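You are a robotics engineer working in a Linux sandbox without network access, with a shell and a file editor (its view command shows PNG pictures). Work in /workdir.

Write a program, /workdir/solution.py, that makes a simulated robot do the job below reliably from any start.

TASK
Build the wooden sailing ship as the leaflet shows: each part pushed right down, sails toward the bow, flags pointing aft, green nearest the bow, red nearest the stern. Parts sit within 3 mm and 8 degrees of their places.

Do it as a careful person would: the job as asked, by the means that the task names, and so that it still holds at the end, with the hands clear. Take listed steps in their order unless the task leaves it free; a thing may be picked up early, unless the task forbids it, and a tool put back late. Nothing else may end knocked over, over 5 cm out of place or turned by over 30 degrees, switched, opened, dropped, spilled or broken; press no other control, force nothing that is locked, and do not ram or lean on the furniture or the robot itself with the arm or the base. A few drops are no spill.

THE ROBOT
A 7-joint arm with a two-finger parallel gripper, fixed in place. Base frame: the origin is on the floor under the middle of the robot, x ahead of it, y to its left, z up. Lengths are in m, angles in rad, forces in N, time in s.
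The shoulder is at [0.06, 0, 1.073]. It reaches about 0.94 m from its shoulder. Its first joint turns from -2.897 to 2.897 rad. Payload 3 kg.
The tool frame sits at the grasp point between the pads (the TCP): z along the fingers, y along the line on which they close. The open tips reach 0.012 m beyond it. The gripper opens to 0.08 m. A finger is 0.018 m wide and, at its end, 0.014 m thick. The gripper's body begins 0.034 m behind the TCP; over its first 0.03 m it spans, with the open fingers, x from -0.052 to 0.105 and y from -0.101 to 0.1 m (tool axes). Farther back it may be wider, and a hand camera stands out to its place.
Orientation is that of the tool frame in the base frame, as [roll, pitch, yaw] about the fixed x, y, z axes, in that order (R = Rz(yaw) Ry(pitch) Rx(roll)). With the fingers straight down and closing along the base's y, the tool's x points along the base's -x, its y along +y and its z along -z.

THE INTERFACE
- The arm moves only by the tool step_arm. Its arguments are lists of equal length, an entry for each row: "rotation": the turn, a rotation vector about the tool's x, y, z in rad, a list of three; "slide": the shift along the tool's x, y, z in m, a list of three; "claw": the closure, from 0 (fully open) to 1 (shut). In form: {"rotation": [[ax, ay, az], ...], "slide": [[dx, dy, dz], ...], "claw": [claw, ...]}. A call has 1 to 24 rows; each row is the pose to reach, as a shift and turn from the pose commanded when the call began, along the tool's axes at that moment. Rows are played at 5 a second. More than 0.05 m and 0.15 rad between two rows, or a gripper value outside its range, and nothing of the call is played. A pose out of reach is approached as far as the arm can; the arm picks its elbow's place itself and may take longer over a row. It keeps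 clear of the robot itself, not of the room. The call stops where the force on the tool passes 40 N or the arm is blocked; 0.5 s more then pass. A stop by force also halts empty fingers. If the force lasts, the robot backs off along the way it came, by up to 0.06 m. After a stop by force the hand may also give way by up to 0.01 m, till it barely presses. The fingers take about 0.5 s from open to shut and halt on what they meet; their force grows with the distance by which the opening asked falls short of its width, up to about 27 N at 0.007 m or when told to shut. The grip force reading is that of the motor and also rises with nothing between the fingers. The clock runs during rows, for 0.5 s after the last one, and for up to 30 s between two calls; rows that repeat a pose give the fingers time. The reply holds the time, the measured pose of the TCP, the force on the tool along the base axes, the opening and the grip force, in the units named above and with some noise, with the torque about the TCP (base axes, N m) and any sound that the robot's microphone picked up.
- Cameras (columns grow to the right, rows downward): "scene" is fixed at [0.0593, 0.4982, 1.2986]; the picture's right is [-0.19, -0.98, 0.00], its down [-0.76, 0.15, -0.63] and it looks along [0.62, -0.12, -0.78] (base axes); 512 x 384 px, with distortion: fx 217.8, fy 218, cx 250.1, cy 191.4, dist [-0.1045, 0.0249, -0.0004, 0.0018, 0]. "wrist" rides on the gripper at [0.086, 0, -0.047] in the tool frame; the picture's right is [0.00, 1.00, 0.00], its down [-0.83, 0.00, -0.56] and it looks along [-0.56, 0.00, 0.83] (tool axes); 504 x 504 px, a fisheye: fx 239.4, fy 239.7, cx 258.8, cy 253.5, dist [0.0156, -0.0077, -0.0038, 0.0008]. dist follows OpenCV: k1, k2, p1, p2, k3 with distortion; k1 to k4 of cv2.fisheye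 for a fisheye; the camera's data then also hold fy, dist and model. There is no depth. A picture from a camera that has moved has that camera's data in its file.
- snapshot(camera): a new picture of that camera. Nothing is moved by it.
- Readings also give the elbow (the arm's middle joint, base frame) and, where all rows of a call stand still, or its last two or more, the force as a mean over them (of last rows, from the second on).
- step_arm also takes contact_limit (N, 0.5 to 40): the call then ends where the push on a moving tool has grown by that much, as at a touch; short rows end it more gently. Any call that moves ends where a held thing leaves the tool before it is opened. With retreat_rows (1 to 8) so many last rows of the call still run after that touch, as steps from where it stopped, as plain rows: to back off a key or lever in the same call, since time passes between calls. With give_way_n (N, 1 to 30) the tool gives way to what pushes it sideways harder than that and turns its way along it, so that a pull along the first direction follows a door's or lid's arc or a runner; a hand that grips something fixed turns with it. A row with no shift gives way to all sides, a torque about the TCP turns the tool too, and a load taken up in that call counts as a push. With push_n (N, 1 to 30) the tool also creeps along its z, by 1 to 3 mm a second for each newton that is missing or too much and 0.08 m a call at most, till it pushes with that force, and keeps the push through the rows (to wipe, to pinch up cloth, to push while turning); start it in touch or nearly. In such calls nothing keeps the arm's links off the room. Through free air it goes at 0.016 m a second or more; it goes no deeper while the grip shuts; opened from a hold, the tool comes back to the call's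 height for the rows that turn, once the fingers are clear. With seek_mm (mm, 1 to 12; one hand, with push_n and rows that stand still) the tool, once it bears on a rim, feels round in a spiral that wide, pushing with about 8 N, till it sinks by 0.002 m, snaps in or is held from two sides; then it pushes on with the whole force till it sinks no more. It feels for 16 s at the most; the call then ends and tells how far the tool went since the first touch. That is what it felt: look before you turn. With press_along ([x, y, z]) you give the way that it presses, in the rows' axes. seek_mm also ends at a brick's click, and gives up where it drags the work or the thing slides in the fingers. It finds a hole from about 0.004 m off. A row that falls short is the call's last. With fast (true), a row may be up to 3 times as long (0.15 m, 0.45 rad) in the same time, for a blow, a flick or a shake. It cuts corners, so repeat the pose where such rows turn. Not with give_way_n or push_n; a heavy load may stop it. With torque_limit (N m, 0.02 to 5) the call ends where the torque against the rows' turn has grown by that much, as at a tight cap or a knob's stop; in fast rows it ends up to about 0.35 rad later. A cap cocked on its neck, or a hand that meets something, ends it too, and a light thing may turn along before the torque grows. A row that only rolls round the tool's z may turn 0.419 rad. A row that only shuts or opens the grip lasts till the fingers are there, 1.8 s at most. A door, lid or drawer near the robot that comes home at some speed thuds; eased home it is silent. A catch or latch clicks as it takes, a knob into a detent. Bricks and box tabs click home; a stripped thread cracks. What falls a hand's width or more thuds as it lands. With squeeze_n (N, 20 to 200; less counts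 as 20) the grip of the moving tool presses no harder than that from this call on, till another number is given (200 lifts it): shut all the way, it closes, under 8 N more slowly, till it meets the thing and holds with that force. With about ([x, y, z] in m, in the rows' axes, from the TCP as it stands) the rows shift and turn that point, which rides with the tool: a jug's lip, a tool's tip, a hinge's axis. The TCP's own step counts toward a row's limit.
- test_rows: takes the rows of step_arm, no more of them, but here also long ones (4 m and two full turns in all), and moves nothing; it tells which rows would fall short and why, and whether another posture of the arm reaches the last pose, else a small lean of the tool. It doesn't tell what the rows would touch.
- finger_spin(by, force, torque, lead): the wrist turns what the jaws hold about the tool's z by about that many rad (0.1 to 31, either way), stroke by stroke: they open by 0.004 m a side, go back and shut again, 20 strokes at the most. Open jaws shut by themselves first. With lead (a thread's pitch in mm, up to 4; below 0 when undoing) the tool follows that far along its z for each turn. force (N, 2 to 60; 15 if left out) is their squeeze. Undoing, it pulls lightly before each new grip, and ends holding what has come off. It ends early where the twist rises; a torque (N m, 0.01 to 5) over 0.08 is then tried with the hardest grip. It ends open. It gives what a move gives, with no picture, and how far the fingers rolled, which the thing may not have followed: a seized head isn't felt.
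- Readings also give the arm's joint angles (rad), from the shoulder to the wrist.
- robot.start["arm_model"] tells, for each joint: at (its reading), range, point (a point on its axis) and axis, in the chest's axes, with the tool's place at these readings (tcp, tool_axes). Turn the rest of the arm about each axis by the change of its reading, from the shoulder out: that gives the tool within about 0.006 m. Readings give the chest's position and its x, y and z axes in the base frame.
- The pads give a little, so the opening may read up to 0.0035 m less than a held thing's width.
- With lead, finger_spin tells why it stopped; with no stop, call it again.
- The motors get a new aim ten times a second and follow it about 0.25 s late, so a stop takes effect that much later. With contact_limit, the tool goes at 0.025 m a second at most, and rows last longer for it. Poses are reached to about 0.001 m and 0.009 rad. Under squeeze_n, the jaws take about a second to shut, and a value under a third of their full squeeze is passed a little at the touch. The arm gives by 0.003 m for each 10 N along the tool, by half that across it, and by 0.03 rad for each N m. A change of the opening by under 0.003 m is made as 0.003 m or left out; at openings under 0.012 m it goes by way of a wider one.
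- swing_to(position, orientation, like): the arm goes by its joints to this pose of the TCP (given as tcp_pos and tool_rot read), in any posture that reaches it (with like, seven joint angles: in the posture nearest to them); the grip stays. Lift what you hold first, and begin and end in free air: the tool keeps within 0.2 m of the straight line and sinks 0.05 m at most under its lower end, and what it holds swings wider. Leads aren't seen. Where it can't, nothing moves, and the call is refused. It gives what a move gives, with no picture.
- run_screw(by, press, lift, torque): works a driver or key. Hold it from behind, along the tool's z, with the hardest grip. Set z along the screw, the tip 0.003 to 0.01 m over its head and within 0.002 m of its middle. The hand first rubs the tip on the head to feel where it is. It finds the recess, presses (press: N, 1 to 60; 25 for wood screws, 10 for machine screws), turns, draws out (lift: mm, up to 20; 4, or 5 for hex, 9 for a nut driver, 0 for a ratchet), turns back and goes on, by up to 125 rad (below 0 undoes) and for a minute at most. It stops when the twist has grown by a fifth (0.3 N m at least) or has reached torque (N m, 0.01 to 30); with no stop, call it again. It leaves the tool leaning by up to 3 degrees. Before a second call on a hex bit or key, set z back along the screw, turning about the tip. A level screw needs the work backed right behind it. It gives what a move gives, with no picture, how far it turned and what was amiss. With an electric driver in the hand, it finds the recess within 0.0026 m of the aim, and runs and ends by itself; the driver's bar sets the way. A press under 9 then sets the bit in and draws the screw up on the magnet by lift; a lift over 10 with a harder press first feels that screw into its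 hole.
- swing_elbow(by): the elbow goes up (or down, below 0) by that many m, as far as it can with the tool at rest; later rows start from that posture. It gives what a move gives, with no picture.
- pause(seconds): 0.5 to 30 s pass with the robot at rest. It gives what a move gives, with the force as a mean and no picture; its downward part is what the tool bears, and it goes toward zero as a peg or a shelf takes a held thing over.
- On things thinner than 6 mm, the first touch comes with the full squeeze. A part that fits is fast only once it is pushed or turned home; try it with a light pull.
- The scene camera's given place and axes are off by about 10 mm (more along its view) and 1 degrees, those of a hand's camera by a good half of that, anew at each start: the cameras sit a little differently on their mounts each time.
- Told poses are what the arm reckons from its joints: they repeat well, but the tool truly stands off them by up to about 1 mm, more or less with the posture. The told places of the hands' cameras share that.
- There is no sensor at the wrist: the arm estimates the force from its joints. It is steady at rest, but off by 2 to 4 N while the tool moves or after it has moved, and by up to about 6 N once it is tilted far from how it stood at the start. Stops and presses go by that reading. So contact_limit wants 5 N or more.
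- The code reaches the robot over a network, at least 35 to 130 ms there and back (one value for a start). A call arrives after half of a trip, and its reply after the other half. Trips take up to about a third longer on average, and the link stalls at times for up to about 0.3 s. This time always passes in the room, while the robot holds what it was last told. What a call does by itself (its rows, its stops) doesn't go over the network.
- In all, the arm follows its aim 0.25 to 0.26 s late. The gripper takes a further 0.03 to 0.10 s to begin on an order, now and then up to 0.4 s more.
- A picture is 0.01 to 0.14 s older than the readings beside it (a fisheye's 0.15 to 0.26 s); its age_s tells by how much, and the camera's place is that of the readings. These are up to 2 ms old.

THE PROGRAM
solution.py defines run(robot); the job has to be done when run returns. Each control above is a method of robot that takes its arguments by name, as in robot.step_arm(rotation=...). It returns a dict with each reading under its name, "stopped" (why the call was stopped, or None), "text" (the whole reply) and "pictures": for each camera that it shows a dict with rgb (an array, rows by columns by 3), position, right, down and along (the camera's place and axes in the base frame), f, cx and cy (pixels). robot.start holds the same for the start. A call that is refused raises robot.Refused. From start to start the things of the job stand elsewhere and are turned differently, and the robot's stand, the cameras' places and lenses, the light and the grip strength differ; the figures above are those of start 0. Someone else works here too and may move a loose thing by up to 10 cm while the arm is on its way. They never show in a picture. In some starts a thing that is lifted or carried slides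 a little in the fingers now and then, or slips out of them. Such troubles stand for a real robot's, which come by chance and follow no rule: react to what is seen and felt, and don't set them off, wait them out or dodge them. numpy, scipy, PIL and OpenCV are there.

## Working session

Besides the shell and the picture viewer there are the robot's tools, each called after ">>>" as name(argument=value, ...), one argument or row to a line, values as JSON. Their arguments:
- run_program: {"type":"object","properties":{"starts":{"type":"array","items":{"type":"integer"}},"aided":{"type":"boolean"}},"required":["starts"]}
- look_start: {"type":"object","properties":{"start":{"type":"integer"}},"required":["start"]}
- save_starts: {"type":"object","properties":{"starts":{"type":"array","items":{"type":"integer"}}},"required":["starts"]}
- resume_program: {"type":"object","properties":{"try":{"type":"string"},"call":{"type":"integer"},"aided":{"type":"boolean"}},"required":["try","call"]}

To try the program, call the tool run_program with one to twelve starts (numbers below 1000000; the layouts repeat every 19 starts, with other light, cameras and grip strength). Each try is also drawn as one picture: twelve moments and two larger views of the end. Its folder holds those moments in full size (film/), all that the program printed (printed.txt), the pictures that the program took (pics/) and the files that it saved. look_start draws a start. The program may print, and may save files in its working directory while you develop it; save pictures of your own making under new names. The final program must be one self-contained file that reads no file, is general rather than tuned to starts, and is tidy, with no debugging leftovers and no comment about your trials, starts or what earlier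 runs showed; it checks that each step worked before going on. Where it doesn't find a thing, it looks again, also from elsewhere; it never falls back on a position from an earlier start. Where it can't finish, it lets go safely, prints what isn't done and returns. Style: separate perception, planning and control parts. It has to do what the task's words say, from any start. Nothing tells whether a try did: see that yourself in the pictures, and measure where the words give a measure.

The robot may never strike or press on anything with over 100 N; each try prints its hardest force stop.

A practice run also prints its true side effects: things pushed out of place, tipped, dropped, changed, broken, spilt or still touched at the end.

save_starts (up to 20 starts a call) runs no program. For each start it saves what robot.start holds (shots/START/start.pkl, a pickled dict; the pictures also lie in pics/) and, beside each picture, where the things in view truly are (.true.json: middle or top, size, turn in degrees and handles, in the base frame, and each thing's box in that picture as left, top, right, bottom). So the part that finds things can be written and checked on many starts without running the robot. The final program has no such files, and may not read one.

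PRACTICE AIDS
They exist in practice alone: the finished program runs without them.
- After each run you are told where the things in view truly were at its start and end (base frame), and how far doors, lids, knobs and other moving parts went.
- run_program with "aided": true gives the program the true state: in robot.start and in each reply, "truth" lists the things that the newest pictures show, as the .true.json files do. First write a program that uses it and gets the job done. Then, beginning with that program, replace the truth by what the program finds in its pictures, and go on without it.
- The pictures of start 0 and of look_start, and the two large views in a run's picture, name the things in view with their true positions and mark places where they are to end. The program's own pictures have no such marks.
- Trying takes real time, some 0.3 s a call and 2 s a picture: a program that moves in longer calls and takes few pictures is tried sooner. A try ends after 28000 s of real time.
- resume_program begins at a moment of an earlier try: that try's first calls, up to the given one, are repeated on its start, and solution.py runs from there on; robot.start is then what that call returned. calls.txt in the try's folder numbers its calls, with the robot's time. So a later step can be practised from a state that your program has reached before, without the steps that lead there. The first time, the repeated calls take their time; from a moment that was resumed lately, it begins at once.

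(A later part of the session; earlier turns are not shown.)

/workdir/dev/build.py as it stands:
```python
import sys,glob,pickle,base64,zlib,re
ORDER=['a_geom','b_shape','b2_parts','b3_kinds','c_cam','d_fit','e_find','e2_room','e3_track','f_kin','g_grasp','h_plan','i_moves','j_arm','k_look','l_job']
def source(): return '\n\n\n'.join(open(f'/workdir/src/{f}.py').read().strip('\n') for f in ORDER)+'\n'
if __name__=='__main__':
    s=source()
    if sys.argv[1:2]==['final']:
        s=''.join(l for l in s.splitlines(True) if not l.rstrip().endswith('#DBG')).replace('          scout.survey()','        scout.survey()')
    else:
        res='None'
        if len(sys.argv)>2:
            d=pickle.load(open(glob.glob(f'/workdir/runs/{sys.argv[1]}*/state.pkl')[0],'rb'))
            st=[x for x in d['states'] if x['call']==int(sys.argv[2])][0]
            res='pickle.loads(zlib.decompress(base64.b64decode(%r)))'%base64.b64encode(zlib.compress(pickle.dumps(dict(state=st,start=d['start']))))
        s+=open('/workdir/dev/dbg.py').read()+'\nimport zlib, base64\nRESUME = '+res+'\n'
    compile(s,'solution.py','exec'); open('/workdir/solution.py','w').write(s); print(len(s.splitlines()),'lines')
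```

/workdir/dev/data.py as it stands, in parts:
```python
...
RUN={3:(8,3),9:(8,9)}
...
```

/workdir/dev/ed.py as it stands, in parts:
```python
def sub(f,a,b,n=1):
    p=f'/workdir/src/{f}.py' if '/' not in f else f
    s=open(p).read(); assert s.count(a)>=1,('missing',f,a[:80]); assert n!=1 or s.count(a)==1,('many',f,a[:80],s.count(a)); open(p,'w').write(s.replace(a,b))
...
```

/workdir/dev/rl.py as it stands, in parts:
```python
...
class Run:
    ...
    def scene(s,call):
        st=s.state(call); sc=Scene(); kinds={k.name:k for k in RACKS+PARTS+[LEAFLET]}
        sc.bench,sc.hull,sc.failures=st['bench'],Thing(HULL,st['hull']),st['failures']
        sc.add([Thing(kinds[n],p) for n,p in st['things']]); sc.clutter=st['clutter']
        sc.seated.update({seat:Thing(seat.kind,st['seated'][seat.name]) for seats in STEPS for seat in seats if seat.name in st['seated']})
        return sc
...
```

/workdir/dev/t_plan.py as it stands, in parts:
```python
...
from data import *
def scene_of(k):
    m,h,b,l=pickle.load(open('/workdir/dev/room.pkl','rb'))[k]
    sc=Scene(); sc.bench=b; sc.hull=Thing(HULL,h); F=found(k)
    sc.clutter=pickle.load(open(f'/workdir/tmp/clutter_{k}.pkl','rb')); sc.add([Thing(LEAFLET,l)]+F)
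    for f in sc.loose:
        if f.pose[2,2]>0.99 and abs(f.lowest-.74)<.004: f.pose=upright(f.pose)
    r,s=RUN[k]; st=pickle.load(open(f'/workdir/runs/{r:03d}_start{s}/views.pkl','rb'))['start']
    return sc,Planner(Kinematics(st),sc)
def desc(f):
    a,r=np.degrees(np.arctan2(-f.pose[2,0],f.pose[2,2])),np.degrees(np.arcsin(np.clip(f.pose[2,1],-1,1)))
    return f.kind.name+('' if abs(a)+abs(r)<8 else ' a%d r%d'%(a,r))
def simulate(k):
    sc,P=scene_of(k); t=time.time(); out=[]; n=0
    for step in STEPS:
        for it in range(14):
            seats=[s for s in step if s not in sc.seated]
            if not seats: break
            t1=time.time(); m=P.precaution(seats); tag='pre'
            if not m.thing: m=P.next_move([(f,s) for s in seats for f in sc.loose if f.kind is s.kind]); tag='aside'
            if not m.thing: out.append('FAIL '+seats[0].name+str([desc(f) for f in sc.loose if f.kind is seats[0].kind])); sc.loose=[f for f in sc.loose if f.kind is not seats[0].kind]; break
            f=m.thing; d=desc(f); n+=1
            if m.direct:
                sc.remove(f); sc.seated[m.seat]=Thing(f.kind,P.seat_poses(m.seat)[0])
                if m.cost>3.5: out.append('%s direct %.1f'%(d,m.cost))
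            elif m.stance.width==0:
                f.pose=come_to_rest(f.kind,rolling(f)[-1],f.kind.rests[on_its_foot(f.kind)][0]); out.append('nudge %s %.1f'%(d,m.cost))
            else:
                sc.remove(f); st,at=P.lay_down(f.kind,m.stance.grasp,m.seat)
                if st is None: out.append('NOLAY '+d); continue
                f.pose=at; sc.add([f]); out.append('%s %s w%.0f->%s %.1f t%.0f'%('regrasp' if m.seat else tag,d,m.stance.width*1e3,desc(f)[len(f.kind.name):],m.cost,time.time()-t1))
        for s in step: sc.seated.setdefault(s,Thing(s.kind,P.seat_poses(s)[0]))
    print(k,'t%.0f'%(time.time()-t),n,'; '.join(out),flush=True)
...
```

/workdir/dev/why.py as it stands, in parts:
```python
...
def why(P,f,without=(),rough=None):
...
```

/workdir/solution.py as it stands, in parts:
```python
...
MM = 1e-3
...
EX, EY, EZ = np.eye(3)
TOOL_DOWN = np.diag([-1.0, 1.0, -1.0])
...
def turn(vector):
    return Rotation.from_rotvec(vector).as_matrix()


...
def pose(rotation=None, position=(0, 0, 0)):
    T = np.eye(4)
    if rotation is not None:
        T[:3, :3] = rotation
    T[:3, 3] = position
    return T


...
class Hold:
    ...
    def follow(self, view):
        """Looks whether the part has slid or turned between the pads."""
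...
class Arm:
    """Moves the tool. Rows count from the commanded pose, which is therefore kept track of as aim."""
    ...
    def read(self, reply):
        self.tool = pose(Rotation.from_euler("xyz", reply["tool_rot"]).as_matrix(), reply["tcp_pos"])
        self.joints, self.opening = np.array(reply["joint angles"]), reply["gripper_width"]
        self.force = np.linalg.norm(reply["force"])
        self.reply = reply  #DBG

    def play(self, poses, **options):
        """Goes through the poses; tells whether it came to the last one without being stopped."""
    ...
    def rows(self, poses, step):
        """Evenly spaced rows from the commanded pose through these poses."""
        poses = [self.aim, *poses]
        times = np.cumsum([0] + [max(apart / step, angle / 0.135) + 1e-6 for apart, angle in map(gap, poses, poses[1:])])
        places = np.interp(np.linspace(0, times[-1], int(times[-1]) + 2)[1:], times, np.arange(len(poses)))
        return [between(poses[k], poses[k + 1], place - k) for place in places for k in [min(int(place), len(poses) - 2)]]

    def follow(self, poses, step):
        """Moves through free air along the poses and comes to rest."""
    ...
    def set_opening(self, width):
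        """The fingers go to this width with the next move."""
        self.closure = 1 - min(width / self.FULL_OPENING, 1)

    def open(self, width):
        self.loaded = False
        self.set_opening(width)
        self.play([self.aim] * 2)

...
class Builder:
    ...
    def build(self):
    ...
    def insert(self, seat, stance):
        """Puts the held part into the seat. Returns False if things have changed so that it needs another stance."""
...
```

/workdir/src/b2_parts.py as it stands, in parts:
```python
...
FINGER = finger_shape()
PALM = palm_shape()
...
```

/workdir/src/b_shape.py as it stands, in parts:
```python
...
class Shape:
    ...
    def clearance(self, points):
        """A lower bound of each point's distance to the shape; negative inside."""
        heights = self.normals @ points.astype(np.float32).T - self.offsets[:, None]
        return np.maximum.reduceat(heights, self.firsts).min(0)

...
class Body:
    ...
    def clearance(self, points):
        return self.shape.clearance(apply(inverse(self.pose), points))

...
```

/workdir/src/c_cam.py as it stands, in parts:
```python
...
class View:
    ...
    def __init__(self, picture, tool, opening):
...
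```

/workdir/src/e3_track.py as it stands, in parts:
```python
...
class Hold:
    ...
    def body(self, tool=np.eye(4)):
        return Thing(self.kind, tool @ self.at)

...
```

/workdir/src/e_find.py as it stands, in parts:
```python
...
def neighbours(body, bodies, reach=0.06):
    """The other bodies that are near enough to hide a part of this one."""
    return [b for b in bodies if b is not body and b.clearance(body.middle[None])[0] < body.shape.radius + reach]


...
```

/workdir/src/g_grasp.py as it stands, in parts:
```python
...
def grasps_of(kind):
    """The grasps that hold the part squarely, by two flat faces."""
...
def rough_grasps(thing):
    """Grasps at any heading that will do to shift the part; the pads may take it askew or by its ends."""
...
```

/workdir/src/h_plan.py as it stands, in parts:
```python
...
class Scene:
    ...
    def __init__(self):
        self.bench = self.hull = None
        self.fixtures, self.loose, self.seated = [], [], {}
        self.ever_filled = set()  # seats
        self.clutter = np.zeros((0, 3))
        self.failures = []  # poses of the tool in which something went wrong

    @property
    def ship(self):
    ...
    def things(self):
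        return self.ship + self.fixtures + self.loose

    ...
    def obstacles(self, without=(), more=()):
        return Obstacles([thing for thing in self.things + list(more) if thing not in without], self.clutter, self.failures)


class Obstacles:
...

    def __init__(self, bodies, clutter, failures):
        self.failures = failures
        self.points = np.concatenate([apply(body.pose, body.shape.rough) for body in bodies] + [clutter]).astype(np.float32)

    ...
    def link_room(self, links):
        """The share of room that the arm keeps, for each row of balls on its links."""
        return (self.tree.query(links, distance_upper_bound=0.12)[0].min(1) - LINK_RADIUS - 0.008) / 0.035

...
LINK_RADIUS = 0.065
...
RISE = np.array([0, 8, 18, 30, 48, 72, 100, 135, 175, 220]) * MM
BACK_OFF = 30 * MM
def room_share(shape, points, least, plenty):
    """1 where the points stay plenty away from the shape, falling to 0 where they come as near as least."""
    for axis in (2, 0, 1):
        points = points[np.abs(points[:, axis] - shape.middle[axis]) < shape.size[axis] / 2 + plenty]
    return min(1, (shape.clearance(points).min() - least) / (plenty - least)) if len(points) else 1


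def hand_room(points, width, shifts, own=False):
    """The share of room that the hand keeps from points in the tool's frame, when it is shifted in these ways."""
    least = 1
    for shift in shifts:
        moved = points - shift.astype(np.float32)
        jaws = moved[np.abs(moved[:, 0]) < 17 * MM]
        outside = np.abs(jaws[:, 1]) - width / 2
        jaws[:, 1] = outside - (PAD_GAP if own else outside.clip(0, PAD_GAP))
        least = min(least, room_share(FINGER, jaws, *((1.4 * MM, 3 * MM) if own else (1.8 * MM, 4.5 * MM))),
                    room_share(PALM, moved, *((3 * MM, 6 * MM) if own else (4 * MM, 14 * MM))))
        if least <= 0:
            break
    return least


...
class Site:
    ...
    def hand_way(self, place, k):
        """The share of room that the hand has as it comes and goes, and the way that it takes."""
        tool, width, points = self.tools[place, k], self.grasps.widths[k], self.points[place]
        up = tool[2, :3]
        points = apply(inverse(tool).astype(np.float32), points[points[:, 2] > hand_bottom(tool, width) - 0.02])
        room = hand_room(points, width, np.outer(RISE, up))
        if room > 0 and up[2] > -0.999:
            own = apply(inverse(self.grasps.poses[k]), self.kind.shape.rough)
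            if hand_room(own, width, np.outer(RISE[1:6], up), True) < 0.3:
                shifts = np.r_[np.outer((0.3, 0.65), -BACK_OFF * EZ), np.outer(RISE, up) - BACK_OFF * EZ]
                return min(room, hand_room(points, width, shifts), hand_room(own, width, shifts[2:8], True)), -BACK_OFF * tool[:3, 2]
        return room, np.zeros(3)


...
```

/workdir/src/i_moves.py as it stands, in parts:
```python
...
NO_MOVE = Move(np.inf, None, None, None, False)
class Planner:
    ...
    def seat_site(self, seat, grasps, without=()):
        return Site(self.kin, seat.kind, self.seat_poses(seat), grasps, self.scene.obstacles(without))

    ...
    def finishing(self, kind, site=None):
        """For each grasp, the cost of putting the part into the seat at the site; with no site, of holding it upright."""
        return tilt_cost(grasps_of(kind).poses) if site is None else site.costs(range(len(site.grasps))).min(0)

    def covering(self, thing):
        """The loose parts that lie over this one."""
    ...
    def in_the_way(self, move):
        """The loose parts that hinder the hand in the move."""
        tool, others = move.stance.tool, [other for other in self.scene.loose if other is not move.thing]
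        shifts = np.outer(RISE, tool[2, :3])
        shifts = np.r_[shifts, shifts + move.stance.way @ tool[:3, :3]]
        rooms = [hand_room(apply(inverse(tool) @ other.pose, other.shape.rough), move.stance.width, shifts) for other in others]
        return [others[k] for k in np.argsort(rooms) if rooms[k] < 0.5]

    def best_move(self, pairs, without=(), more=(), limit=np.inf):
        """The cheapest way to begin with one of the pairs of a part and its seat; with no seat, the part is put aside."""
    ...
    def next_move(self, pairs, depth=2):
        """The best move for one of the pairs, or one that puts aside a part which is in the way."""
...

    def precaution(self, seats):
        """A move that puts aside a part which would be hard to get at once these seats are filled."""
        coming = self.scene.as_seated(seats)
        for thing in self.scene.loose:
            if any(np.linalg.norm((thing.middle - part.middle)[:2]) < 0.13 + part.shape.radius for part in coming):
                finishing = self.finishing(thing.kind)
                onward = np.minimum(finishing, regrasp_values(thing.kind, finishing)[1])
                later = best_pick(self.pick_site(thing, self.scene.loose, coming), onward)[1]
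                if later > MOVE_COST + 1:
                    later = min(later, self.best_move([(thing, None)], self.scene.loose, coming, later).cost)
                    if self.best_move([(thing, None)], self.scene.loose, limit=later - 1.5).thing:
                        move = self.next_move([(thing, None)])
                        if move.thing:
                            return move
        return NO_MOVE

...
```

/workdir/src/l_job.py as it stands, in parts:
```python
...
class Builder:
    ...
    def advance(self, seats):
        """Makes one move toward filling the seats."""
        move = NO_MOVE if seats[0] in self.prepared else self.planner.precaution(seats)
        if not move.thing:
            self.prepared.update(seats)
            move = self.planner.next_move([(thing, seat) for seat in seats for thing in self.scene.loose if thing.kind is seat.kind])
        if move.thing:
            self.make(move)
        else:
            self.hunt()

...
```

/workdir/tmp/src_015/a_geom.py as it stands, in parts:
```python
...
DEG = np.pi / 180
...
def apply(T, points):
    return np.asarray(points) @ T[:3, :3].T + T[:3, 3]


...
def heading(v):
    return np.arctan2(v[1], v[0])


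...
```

```bash
cd /workdir/dev && cat > t.py <<'E'
from t_plan import *
for k in range(19):
    sc,P=scene_of(k); ob=sc.obstacles()
    s=np.arange(-0.7,0.7,0.01); pts=apply(sc.bench,np.c_[s,0*s,0*s]); r=np.linalg.norm(pts[:,:2]-[.06,0],axis=1)
    d=np.array([np.linalg.norm(ob.points[:,:2]-p[:2],axis=1).min() for p in pts]); d[(r<0.42)|(r>0.62)]=0
    i=d.argmax(); print(k,round(s[i],2),pts[i].round(3),round(r[i],2),round(d[i],3),round(heading(sc.bench[:3,1])/DEG,1))
E
OMP_NUM_THREADS=1 python t.py
```

```text
0 -0.24 [0.135 0.471 0.74 ] 0.48 0.129 44.7
1 0.59 [ 0.65  -0.185  0.74 ] 0.62 0.121 44.9
2 -0.47 [-0.065  0.6    0.74 ] 0.61 0.101 45.1
3 0.53 [ 0.381 -0.528  0.74 ] 0.62 0.071 0.2
4 -0.24 [0.097 0.437 0.74 ] 0.44 0.065 45.0
5 -0.32 [0.009 0.459 0.74 ] 0.46 0.12 44.7
6 -0.35 [0.429 0.352 0.74 ] 0.51 0.14 0.2
7 -0.38 [0.033 0.571 0.74 ] 0.57 0.105 45.1
8 0.35 [ 0.481 -0.011  0.74 ] 0.42 0.075 45.4
9 -0.29 [0.063 0.474 0.74 ] 0.47 0.071 45.1
10 0.3 [0.514 0.089 0.74 ] 0.46 0.084 45.0
11 -0.26 [0.082 0.45  0.74 ] 0.45 0.093 45.1
12 -0.38 [0.036 0.57  0.74 ] 0.57 0.088 44.7
13 -0.44 [-0.079  0.544  0.74 ] 0.56 0.093 45.1
14 -0.16 [0.226 0.45  0.74 ] 0.48 0.085 44.9
15 -0.5 [-0.122  0.585  0.74 ] 0.61 0.08 45.1
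16 0.28 [0.501 0.104 0.74 ] 0.45 0.135 44.9
17 -0.43 [-0.003  0.607  0.74 ] 0.61 0.104 45.1
18 -0.14 [0.202 0.401 0.74 ] 0.43 0.11 45.0
```

```bash
cd /workdir && cat > dev/e6.py <<'E'

def log(*a): print(*a)
def sound(r): pass
def show(T): return ""
def run(robot):
    arm = Arm(robot); Y = 0.352
    def T(x, z, yaw): return pose(turn(EZ * yaw * DEG) @ TOOL_DOWN, (x, Y, z))
    def down(x, yaw, z0, z1):
        arm.follow([T(x, z0, yaw)], arm.STEADY)
        free = arm.play(arm.rows([T(x, z1, yaw)], arm.SLOW), contact_limit=6); at = arm.tool[:3, 3].copy()
        arm.follow([T(x, z0, yaw)], arm.STEADY)
        return free, at
    arm.set_opening(0)
    arm.follow([T(0.40, 0.95, 0)], arm.FAST)
    free, at = down(0.45, 0, 0.78, 0.735); print("top", free, at.round(4))
    arm.follow([T(0.39, 0.78, 0), T(0.39, 0.735, 0)], arm.STEADY)
    free = arm.play(arm.rows([T(0.44, 0.735, 0)], arm.SLOW), contact_limit=6); edge = arm.tool[0, 3] + 0.009
    print("edge", free, arm.tool[:3, 3].round(4))
    arm.follow([T(0.39, 0.735, 0)], arm.STEADY)
    for yaw, ds in ((0, (16, 24, 32, 42, 50, 56)), (90, (70, 96, 106)), (180, (16, 26, 45, 65, 85, 96, 103, 110))):
        arm.follow([T(0.39, 0.8, yaw)], arm.STEADY)
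        for d in ds:
            free, at = down(edge - d * MM, yaw, 0.725, 0.66)
            print(yaw, d, "free" if free else "z %.1f" % ((at[2] - 0.74) / MM), "d %.1f" % ((edge - at[0]) / MM))
    arm.follow([T(0.35, 0.9, 180)], arm.STEADY)
E
python - <<'E'
import sys; sys.path.insert(0,'dev'); import build
s=build.source().split('def run(robot):')[0]
open('solution.py','w').write(s+open('dev/e6.py').read())
E
grep -n "TOOL_DOWN =" src/*.py
```

```text
src/a_geom.py:19:TOOL_DOWN = np.diag([-1.0, 1.0, -1.0])
```

>>> run_program(
  starts=[6],
)

```text
start 6: the program ran to its end; ended at 111 s after 62 calls; force stops 2, the hardest at 40 N; side effects: none; picture: runs/017_start6/film.png
truly, at the start (base frame, m): ship hull middle [0.675, 0.172, 0.791], turned -89.0 degrees; ship cabin middle [0.551, 0.216, 0.759], turned 78.0 degrees; ship helm middle [0.511, 0.099, 0.759], turned 174.0 degrees; lifeboat middle [0.577, 0.519, 0.748], turned -37.0 degrees; model cannon middle [0.597, 0.034, 0.751], turned 5.0 degrees; model cannon middle [0.778, -0.014, 0.751], turned -59.0 degrees; short mast middle [0.815, 0.472, 0.803], turned -59.0 degrees; large sail middle [0.672, 0.565, 0.784], turned -107.0 degrees; topmast middle [0.498, -0.06, 0.783], turned -96.0 degrees; small sail middle [0.647, -0.117, 0.779], turned -128.0 degrees; red flag middle [0.575, -0.026, 0.758], turned 166.0 degrees; long mast middle [0.79, 0.515, 0.813], turned -59.0 degrees; large sail middle [0.656, 0.512, 0.784], turned -107.0 degrees; topmast middle [0.782, -0.079, 0.783], turned 155.0 degrees; small sail middle [0.613, -0.161, 0.779], turned -128.0 degrees; yellow flag middle [0.471, 0.147, 0.758], turned 113.0 degrees
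truly, at the end (base frame, m): ship hull middle [0.675, 0.172, 0.791], turned -89.0 degrees; ship cabin middle [0.551, 0.216, 0.759], turned 78.0 degrees; ship helm middle [0.511, 0.099, 0.759], turned 174.0 degrees; lifeboat middle [0.577, 0.519, 0.748], turned -37.0 degrees; model cannon middle [0.597, 0.034, 0.751], turned 5.0 degrees; model cannon middle [0.778, -0.014, 0.751], turned -59.0 degrees; short mast middle [0.815, 0.472, 0.803], turned -59.0 degrees; large sail middle [0.672, 0.565, 0.784], turned -107.0 degrees; topmast middle [0.498, -0.06, 0.783], turned -96.0 degrees; small sail middle [0.647, -0.117, 0.779], turned -128.0 degrees; red flag middle [0.575, -0.026, 0.758], turned 166.0 degrees; long mast middle [0.79, 0.515, 0.813], turned -59.0 degrees; large sail middle [0.656, 0.512, 0.784], turned -107.0 degrees; topmast middle [0.782, -0.079, 0.783], turned 155.0 degrees; small sail middle [0.613, -0.161, 0.779], turned -128.0 degrees; yellow flag middle [0.471, 0.147, 0.758], turned 113.0 degrees
top False [0.4504 0.3518 0.7521]
edge False [0.4213 0.3521 0.736 ]
STOP stopped in row 6: the force on the tool passed its limit at 40 N (the readings are from after the stop); the commanded pose is now the measured one 
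0 16 z -35.4 d 16.6
0 24 z -44.8 d 23.3
0 32 z -45.2 d 32.4
0 42 z -44.9 d 41.4
0 50 z -44.9 d 50.5
0 56 free d 55.7
90 70 z -34.2 d 70.3
STOP stopped in row 7: the force on the tool passed its limit at 40 N (the readings are from after the stop); the commanded pose is now the measured one 
90 96 z -37.3 d 95.4
90 106 free d 106.3
180 16 z -34.6 d 16.1
180 26 z -48.6 d 26.1
180 45 z -49.4 d 44.8
180 65 z -48.9 d 65.8
180 85 z -48.3 d 84.6
180 96 z -52.4 d 96.4
180 103 z -57.8 d 102.5
180 110 free d 110.4
```

```bash
cd /workdir && cat src/b_shape.py | sed -n 1,184p | head -130; grep -n "FINGER\b\|FINGER_TIP\|PALM" src/*.py | grep -v "^src/b2"; cat dev/ed.py
```

```text
# =============================================================================
# Shapes: every thing is a union of convex solids
# =============================================================================

class Solid:
    """A convex solid, lofted through rings of corner points that are given in mm."""

    def __init__(self, rings, material, outlined=True, mark=False):
        rings = np.asarray(rings, float) * MM
        self.material, self.outlined, self.mark = material, outlined, mark
        self.corners = rings.reshape(-1, 3)
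        index = np.arange(len(self.corners)).reshape(rings.shape[:2])
        following = np.roll(index, -1, 1)
        sides = np.stack([index[:-1], following[:-1], following[1:], index[1:]], -1).reshape(-1, 4)
        self.faces = [index[0], index[-1], *sides]
        normals, middles = [], []
        for face in self.faces:
            ring = self.corners[face] - self.corners[face].mean(0)
            normal = unit(np.cross(ring, np.roll(ring, -1, 0)).sum(0) / MM ** 2)
            middles.append(self.corners[face].mean(0))
            normals.append(normal * np.sign(normal @ (middles[-1] - self.corners.mean(0))))
        self.normals = np.array(normals)
        self.offsets = np.sum(self.normals * middles, 1)

    def edges(self):
        """Both ends of each edge and the normals of its two faces."""
        faces_of = {}
        for k, face in enumerate(self.faces):
            for ends in zip(face, np.roll(face, -1)):
                faces_of.setdefault(tuple(sorted(ends)), []).append(k)
        return [(*self.corners[list(ends)], *self.normals[faces]) for ends, faces in faces_of.items()]

    def wire(self):
        """Points along all edges."""
        return np.concatenate([np.linspace(a, b, int(np.linalg.norm(b - a) / 0.01) + 2) for a, b, _, _ in self.edges()])

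    def skin(self, spacing, rng):
        """Points spread over the surface, and their normals."""
        points, normals = [], []
        for face, normal in zip(self.faces, self.normals):
            first, *others = self.corners[face]
            for b, c in zip(others, others[1:]):
                count = int(np.linalg.norm(np.cross(b - first, c - first)) / 2 / spacing ** 2 + rng.random())
                uv = (rng.random(2) + np.outer(np.arange(count), (0.7548777, 0.5698403))) % 1
                uv = np.where(uv.sum(1, keepdims=True) > 1, 1 - uv, uv)
                points.append(first + uv @ np.array([b - first, c - first]))
                normals.append(np.tile(normal, (count, 1)))
        return np.concatenate(points), np.concatenate(normals)


def rectangle(x0, x1, y0, y1, z):
    return [(x0, y0, z), (x1, y0, z), (x1, y1, z), (x0, y1, z)]


def extents(*given):
    """Pairs of ends, from pairs of ends or widths about zero."""
    return np.array([e if np.ndim(e) else (-e / 2, e / 2) for e in given], float)


def box(x, y, z, material, **options):
    (x0, x1), (y0, y1), (z0, z1) = extents(x, y, z)
    return Solid([rectangle(x0, x1, y0, y1, z0), rectangle(x0, x1, y0, y1, z1)], material, **options)


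def peg(x, y, widths, heights, material, **options):
    """An upright square bar with these widths at these heights."""
    rings = [rectangle(x - w / 2, x + w / 2, y - w / 2, y + w / 2, z) for w, z in zip(widths, heights)]
    return Solid(rings, material, **options)


def rod(a, b, radius, material, end_radius=None, sides=12, **options):
    axis = unit(np.subtract(b, a))
    u = unit(np.cross(axis, EX if abs(axis[0]) < 0.9 else EY))
    angles = np.arange(sides) * 2 * np.pi / sides
    circle = (np.outer(np.cos(angles), u) + np.outer(np.sin(angles), np.cross(axis, u))) * (1 + 1.6 / sides ** 2)
    return Solid([a + radius * circle, b + (end_radius or radius) * circle], material, **options)


def mirrored(half, z):
    """A level ring from its port half."""
    return [(x, y, z) for x, y in half] + [(x, -y, z) for x, y in half[::-1] if y > 0]


class Shape:
    """Solids with points along their edges and on their surface.

    Marks (holes, windows) are only seen and hide nothing; hems are further lines that show as edges;
    guards are further points to keep clear of.
    """

    def __init__(self, solids, spacing=1.5 * MM, hems=(), guards=()):
        self.solids, self.spacing, self.guards = solids, spacing, np.reshape(guards, (-1, 3)) * MM
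        bulk = [s for s in solids if not s.mark]
        self.normals = np.concatenate([s.normals for s in bulk]).astype(np.float32)
        self.offsets = np.concatenate([s.offsets for s in bulk]).astype(np.float32)
        self.firsts = np.cumsum([0] + [len(s.offsets) for s in bulk[:-1]])
        self.corners = np.concatenate([s.corners for s in bulk])
        self.outmost = self.corners[ConvexHull(self.corners).vertices]
        self.middle, self.size = (self.corners.min(0) + self.corners.max(0)) / 2, np.ptp(self.corners, axis=0)
        self.radius = np.linalg.norm(self.corners - self.middle, axis=1).max()
        self._sample_edges(hems)
        self._sample_skin()

    def _sample_edges(self, hems):
        edges = [edge for solid in self.solids if solid.outlined for edge in solid.edges()]
        edges += [(a, b, EZ, -EZ) for hem in hems for a, b in itertools.pairwise(np.array(hem) * MM)]
        rows = []
        for a, b, left, right in edges:
            length = np.linalg.norm(b - a)
            if length > 0.8 * MM:
                count = max(1, int(length / self.spacing + 0.37))
                rows += [(a + (b - a) * (k + 0.5) / count, unit(b - a), left, right) for k in range(count)]
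        rows = np.array(rows).reshape(-1, 4, 3)
        self.edge_points, self.edge_tangents, self.edge_left, self.edge_right = rows.transpose(1, 0, 2)
        self.edge_sharp = np.sum(self.edge_left * self.edge_right, 1) < 0.6

    def _sample_skin(self):
        rng = np.random.default_rng(0)
        skins = [s.skin(self.spacing, rng) for s in self.solids]
        points, normals = (np.concatenate(x) for x in zip(*skins))
        materials = np.repeat([s.material for s in self.solids], [len(p) for p, _ in skins])
        outside = self.clearance(points + 0.1 * MM * normals) > 0
        for solid in self.solids:
            if solid.mark:
                under = (points @ solid.normals.T - solid.offsets).max(1) < 0.3 * MM
                outside &= ~under | (materials == solid.material)
        order = rng.permutation(np.flatnonzero(outside))
        self.skin_points, self.skin_normals, self.skin_materials = points[order], normals[order], materials[order]

src/c_cam.py:47:        self.hand = fingers_at(tool, opening) + [Body(PALM_FRONT, tool)]
src/g_grasp.py:8:FINGER_TIP = 10.5 * MM
src/g_grasp.py:10:FINGER_TIPS = np.array(list(itertools.product((-9, 9), (-13.6, 13.6), (10.5,)))) * MM  # the corners of the shut fingers
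src/g_grasp.py:48:    finger_room = np.maximum(np.abs(proud[:, 0] - sides) - 9.5 * MM, proud[:, 2] - depths - FINGER_TIP).min(1)
src/g_grasp.py:108:    tips = FINGER_TIP * -up[..., 2] + 9 * MM * np.abs(up[..., 0]) + (widths / 2 + PAD_GAP + 14 * MM) * np.abs(up[..., 1])
src/g_grasp.py:109:    return height + np.minimum(-tips - 1.2 * MM, (up @ PALM.outmost.T).min(-1) - 5 * MM)
src/g_grasp.py:192:    tips, spot, path = FINGER_TIPS @ R.T, (CLOTH_X + 1.5 * MM, 0, sail.shape.corners[:, 2].min() + 8 * MM), []
src/h_plan.py:107:HAND_OUTLINE = np.concatenate([PALM.rough[PALM.rough[:, 2] > -0.11][::2], PALM.corners,
src/h_plan.py:128:        least = min(least, room_share(FINGER, jaws, *((1.4 * MM, 3 * MM) if own else (1.8 * MM, 4.5 * MM))),
src/h_plan.py:129:                    room_share(PALM, moved, *((3 * MM, 6 * MM) if own else (4 * MM, 14 * MM))))
def sub(f,a,b,n=1):
    p=f'/workdir/src/{f}.py' if '/' not in f else f
    s=open(p).read(); assert s.count(a)>=1,('missing',f,a[:80]); assert n!=1 or s.count(a)==1,('many',f,a[:80],s.count(a)); open(p,'w').write(s.replace(a,b))
def between(f,a,b,new):
    "replace from the start of a up to (not including) b; b None = end of file"
    p=f'/workdir/src/{f}.py' if '/' not in f else f
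    s=open(p).read(); assert s.count(a)==1,('start',f,a,s.count(a)); i=s.index(a); j=len(s) if b is None else s.index(b,i+1); open(p,'w').write(s[:i]+new+s[j:])
```

```bash
cd /workdir/dev && cat > t.py <<'E'
from why import *
import t_plan
def hook(sc,P,seats):
    for f in sc.loose:
        if f.kind is seats[0].kind:
            print(desc(f), f.middle, [ (desc(o),round(float(np.linalg.norm(o.middle-f.middle))*1e3)) for o in sc.things if o is not f and np.linalg.norm(o.middle-f.middle)<0.2])
            print(why(P,f)); print(why(P,f,sc.loose)); print(why(P,f,sc.loose,rough_grasps(f))); print('cover',[desc(o) for o in P.covering(f)])
            fr=P.best_move([(f,seats[0])],sc.loose); print(fr.cost,fr.direct, fr.thing and [ (desc(o),P.next_move([(o,None)],1).cost) for o in P.in_the_way(fr)])
            print('seat',np.isfinite(P.finishing(f.kind,P.seat_site(seats[0],grasps_of(f.kind)))).sum())
    raise SystemExit
t_plan.HOOK=hook
simulate(12)
E
python - <<'E'
from ed import *
sub('/workdir/dev/t_plan.py',"            if not m.thing: out.append('FAIL ","            if not m.thing and HOOK: HOOK(sc,P,seats)\n            if not m.thing: out.append('FAIL ")
sub('/workdir/dev/t_plan.py',"def simulate(k):","HOOK=None\ndef simulate(k):")
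E
OMP_NUM_THREADS=1 python t.py
```

```text
topmast [0.56056191 0.09264938 0.7835    ] [('rack of the small sails', 95), ('small sail', 94), ('small sail a-43 r0', 171), ('small sail a-42 r0', 58)]
topmast at [ 399. -249.] yaw 5 r0.51 n564 [('ok', 533), ('rack of the small sails:palm,small sail:palm', 19), ('small sail:palm', 9)]
topmast at [ 399. -249.] yaw 5 r0.51 n564 [('ok', 542), ('rack of the small sails:palm', 19), ('ik', 3)]
topmast at [ 399. -249.] yaw 5 r0.51 n302 [('ok', 275), ('ik', 16), ('rack of the small sails:palm', 8)]
cover ['small sail a-42 r0']
0.20105551697340435 True []
seat 564
```

View /workdir/runs/012_start31/pics/000_scene.png

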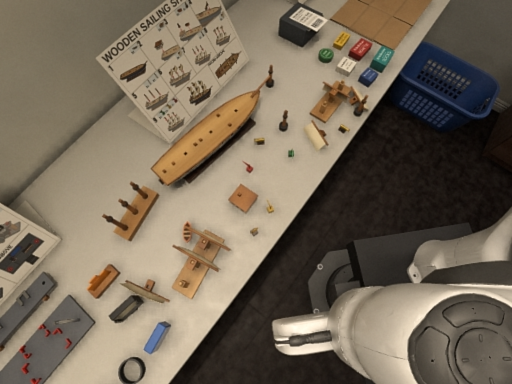

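```bash
cd /workdir && python - <<'E'
import sys; sys.path.insert(0,'dev')
from ed import *
sub('h_plan','''        self.failures = []  # poses of the tool in which something went wrong
''','''        self.failures = []  # poses of the tool in which something went wrong
        self.caution = 1.0  # the share of the usual least room that the hand has to keep
''')
sub('h_plan','if thing not in without], self.clutter, self.failures)','if thing not in without], self)')
sub('h_plan','''    def __init__(self, bodies, clutter, failures):
        self.failures = failures
        self.points = np.concatenate([apply(body.pose, body.shape.rough) for body in bodies] + [clutter]).astype(np.float32)''',
'''    def __init__(self, bodies, scene):
        self.failures, self.caution = scene.failures, scene.caution
        self.points = np.concatenate([apply(body.pose, body.shape.rough) for body in bodies] + [scene.clutter]).astype(np.float32)''')
sub('h_plan','- LINK_RADIUS - 0.008) / 0.035','- LINK_RADIUS - 0.008 * self.caution) / 0.035')
sub('h_plan','''def hand_room(points, width, shifts, own=False):''','''def hand_room(points, width, shifts, caution=1.0, own=False):''')
sub('h_plan','''        least = min(least, room_share(FINGER, jaws, *((1.4 * MM, 3 * MM) if own else (1.8 * MM, 4.5 * MM))),
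                    room_share(PALM, moved, *((3 * MM, 6 * MM) if own else (4 * MM, 14 * MM))))''',
'''        least = min(least, room_share(FINGER, jaws, *((1.4 * MM, 3 * MM) if own else (1.8 * MM * caution, 4.5 * MM))),
                    room_share(PALM, moved, *((3 * MM, 6 * MM) if own else (4 * MM * caution, 14 * MM))))''')
sub('h_plan','''        room = hand_room(points, width, np.outer(RISE, up))''','''        room = hand_room(points, width, np.outer(RISE, up), self.obstacles.caution)''')
sub('h_plan','''np.outer(RISE[1:6], up), True) < 0.3''','''np.outer(RISE[1:6], up), own=True) < 0.3''')
sub('h_plan','''                return min(room, hand_room(points, width, shifts), hand_room(own, width, shifts[2:8], True)), -BACK_OFF * tool[:3, 2]''',
'''                room = min(room, hand_room(points, width, shifts, self.obstacles.caution), hand_room(own, width, shifts[2:8], own=True))
                return room, -BACK_OFF * tool[:3, 2]''')
sub('i_moves','''    def precaution(self, seats):''','''    def move_toward(self, seats):
        """The best move toward filling one of the seats. At need it pulls a part from under another, or goes closer to things."""
        pairs = [(thing, seat) for seat in seats for thing in self.scene.loose if thing.kind is seat.kind]
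        for self.scene.caution in (1.0, 0.1):
            for plan in (self.next_move, self.best_move):
                if (move := plan(pairs)).thing:
                    return move
        return NO_MOVE

    def precaution(self, seats):''')
sub('l_job','''        move = NO_MOVE if seats[0] in self.prepared else self.planner.precaution(seats)
        if not move.thing:
            self.prepared.update(seats)
            move = self.planner.next_move([(thing, seat) for seat in seats for thing in self.scene.loose if thing.kind is seat.kind])
''','''        self.scene.caution = 1.0
        move = NO_MOVE if seats[0] in self.prepared else self.planner.precaution(seats)
        if not move.thing:
            self.prepared.update(seats)
            move = self.planner.move_toward(seats)
''')
sub('/workdir/dev/t_plan.py','''m=P.next_move([(f,s) for s in seats for f in sc.loose if f.kind is s.kind]); tag='aside\'''','''m=P.move_toward(seats); tag='aside'; out+=['TIGHT']*(sc.caution<1); prepared=True''')
sub('/workdir/dev/t_plan.py','''            t1=time.time(); m=P.precaution(seats); tag='pre\'''','''            sc.caution=1.0; t1=time.time(); m=NO_MOVE if prepared else P.precaution(seats); tag='pre\'''')
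sub('/workdir/dev/t_plan.py','''        for it in range(14):''','''        prepared=False
        for it in range(14):''')
sub('/workdir/dev/t_plan.py','''def scene_of(k):
''','''def scene_of(k):
    seed,k=divmod(k,19)
''')
sub('/workdir/dev/t_plan.py','''    r,s=RUN[k]; st=''','''    if seed:
        rng=np.random.default_rng(seed*19+k); free=[f for f in sc.loose if f.pose[2,2]>0.99 and abs(f.lowest-.74)<.004]
        for attempt in range(200):
            a,b2=rng.choice(len(free),2); A,B=free[a],free[b2]; old=A.pose,B.pose; pa,pb=A.middle,B.middle
            for f,p in ((A,pb),(B,pa)):
                R=turn(EZ*rng.uniform(0,7)); f.pose=pose(R,(*(p-R@f.shape.middle)[:2],f.pose[2,3]))
            if any(o.clearance(apply(f.pose,f.shape.rough)).min()<0.012 for f in (A,B) for o in neighbours(f,sc.things,0.02)): B.pose=old[1]; A.pose=old[0]
    r,s=RUN[k]; st=''')
E
python dev/build.py; cd dev; OMP_NUM_THREADS=1 python t_plan.py "[12]"
cd /workdir; export OMP_NUM_THREADS=1; nohup nice -n 15 python dev/t_plan.py "range(19,57)" > tmp/plan_syn.txt 2>&1 &
```

```text
2812 lines
12 t54 26 aside large sail w18-> a-49 r0 6.9 t4; regrasp cannon w31-> 5.0 t7; regrasp cannon w24-> 7.2 t8; regrasp large sail a179 r0 w27-> a-179 r-2 12.0 t5; nudge large sail a-179 r-2 7.5; small sail a-43 r0 direct 3.9; regrasp small sail a-42 r0 w18-> a-42 r0 7.7 t6
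```

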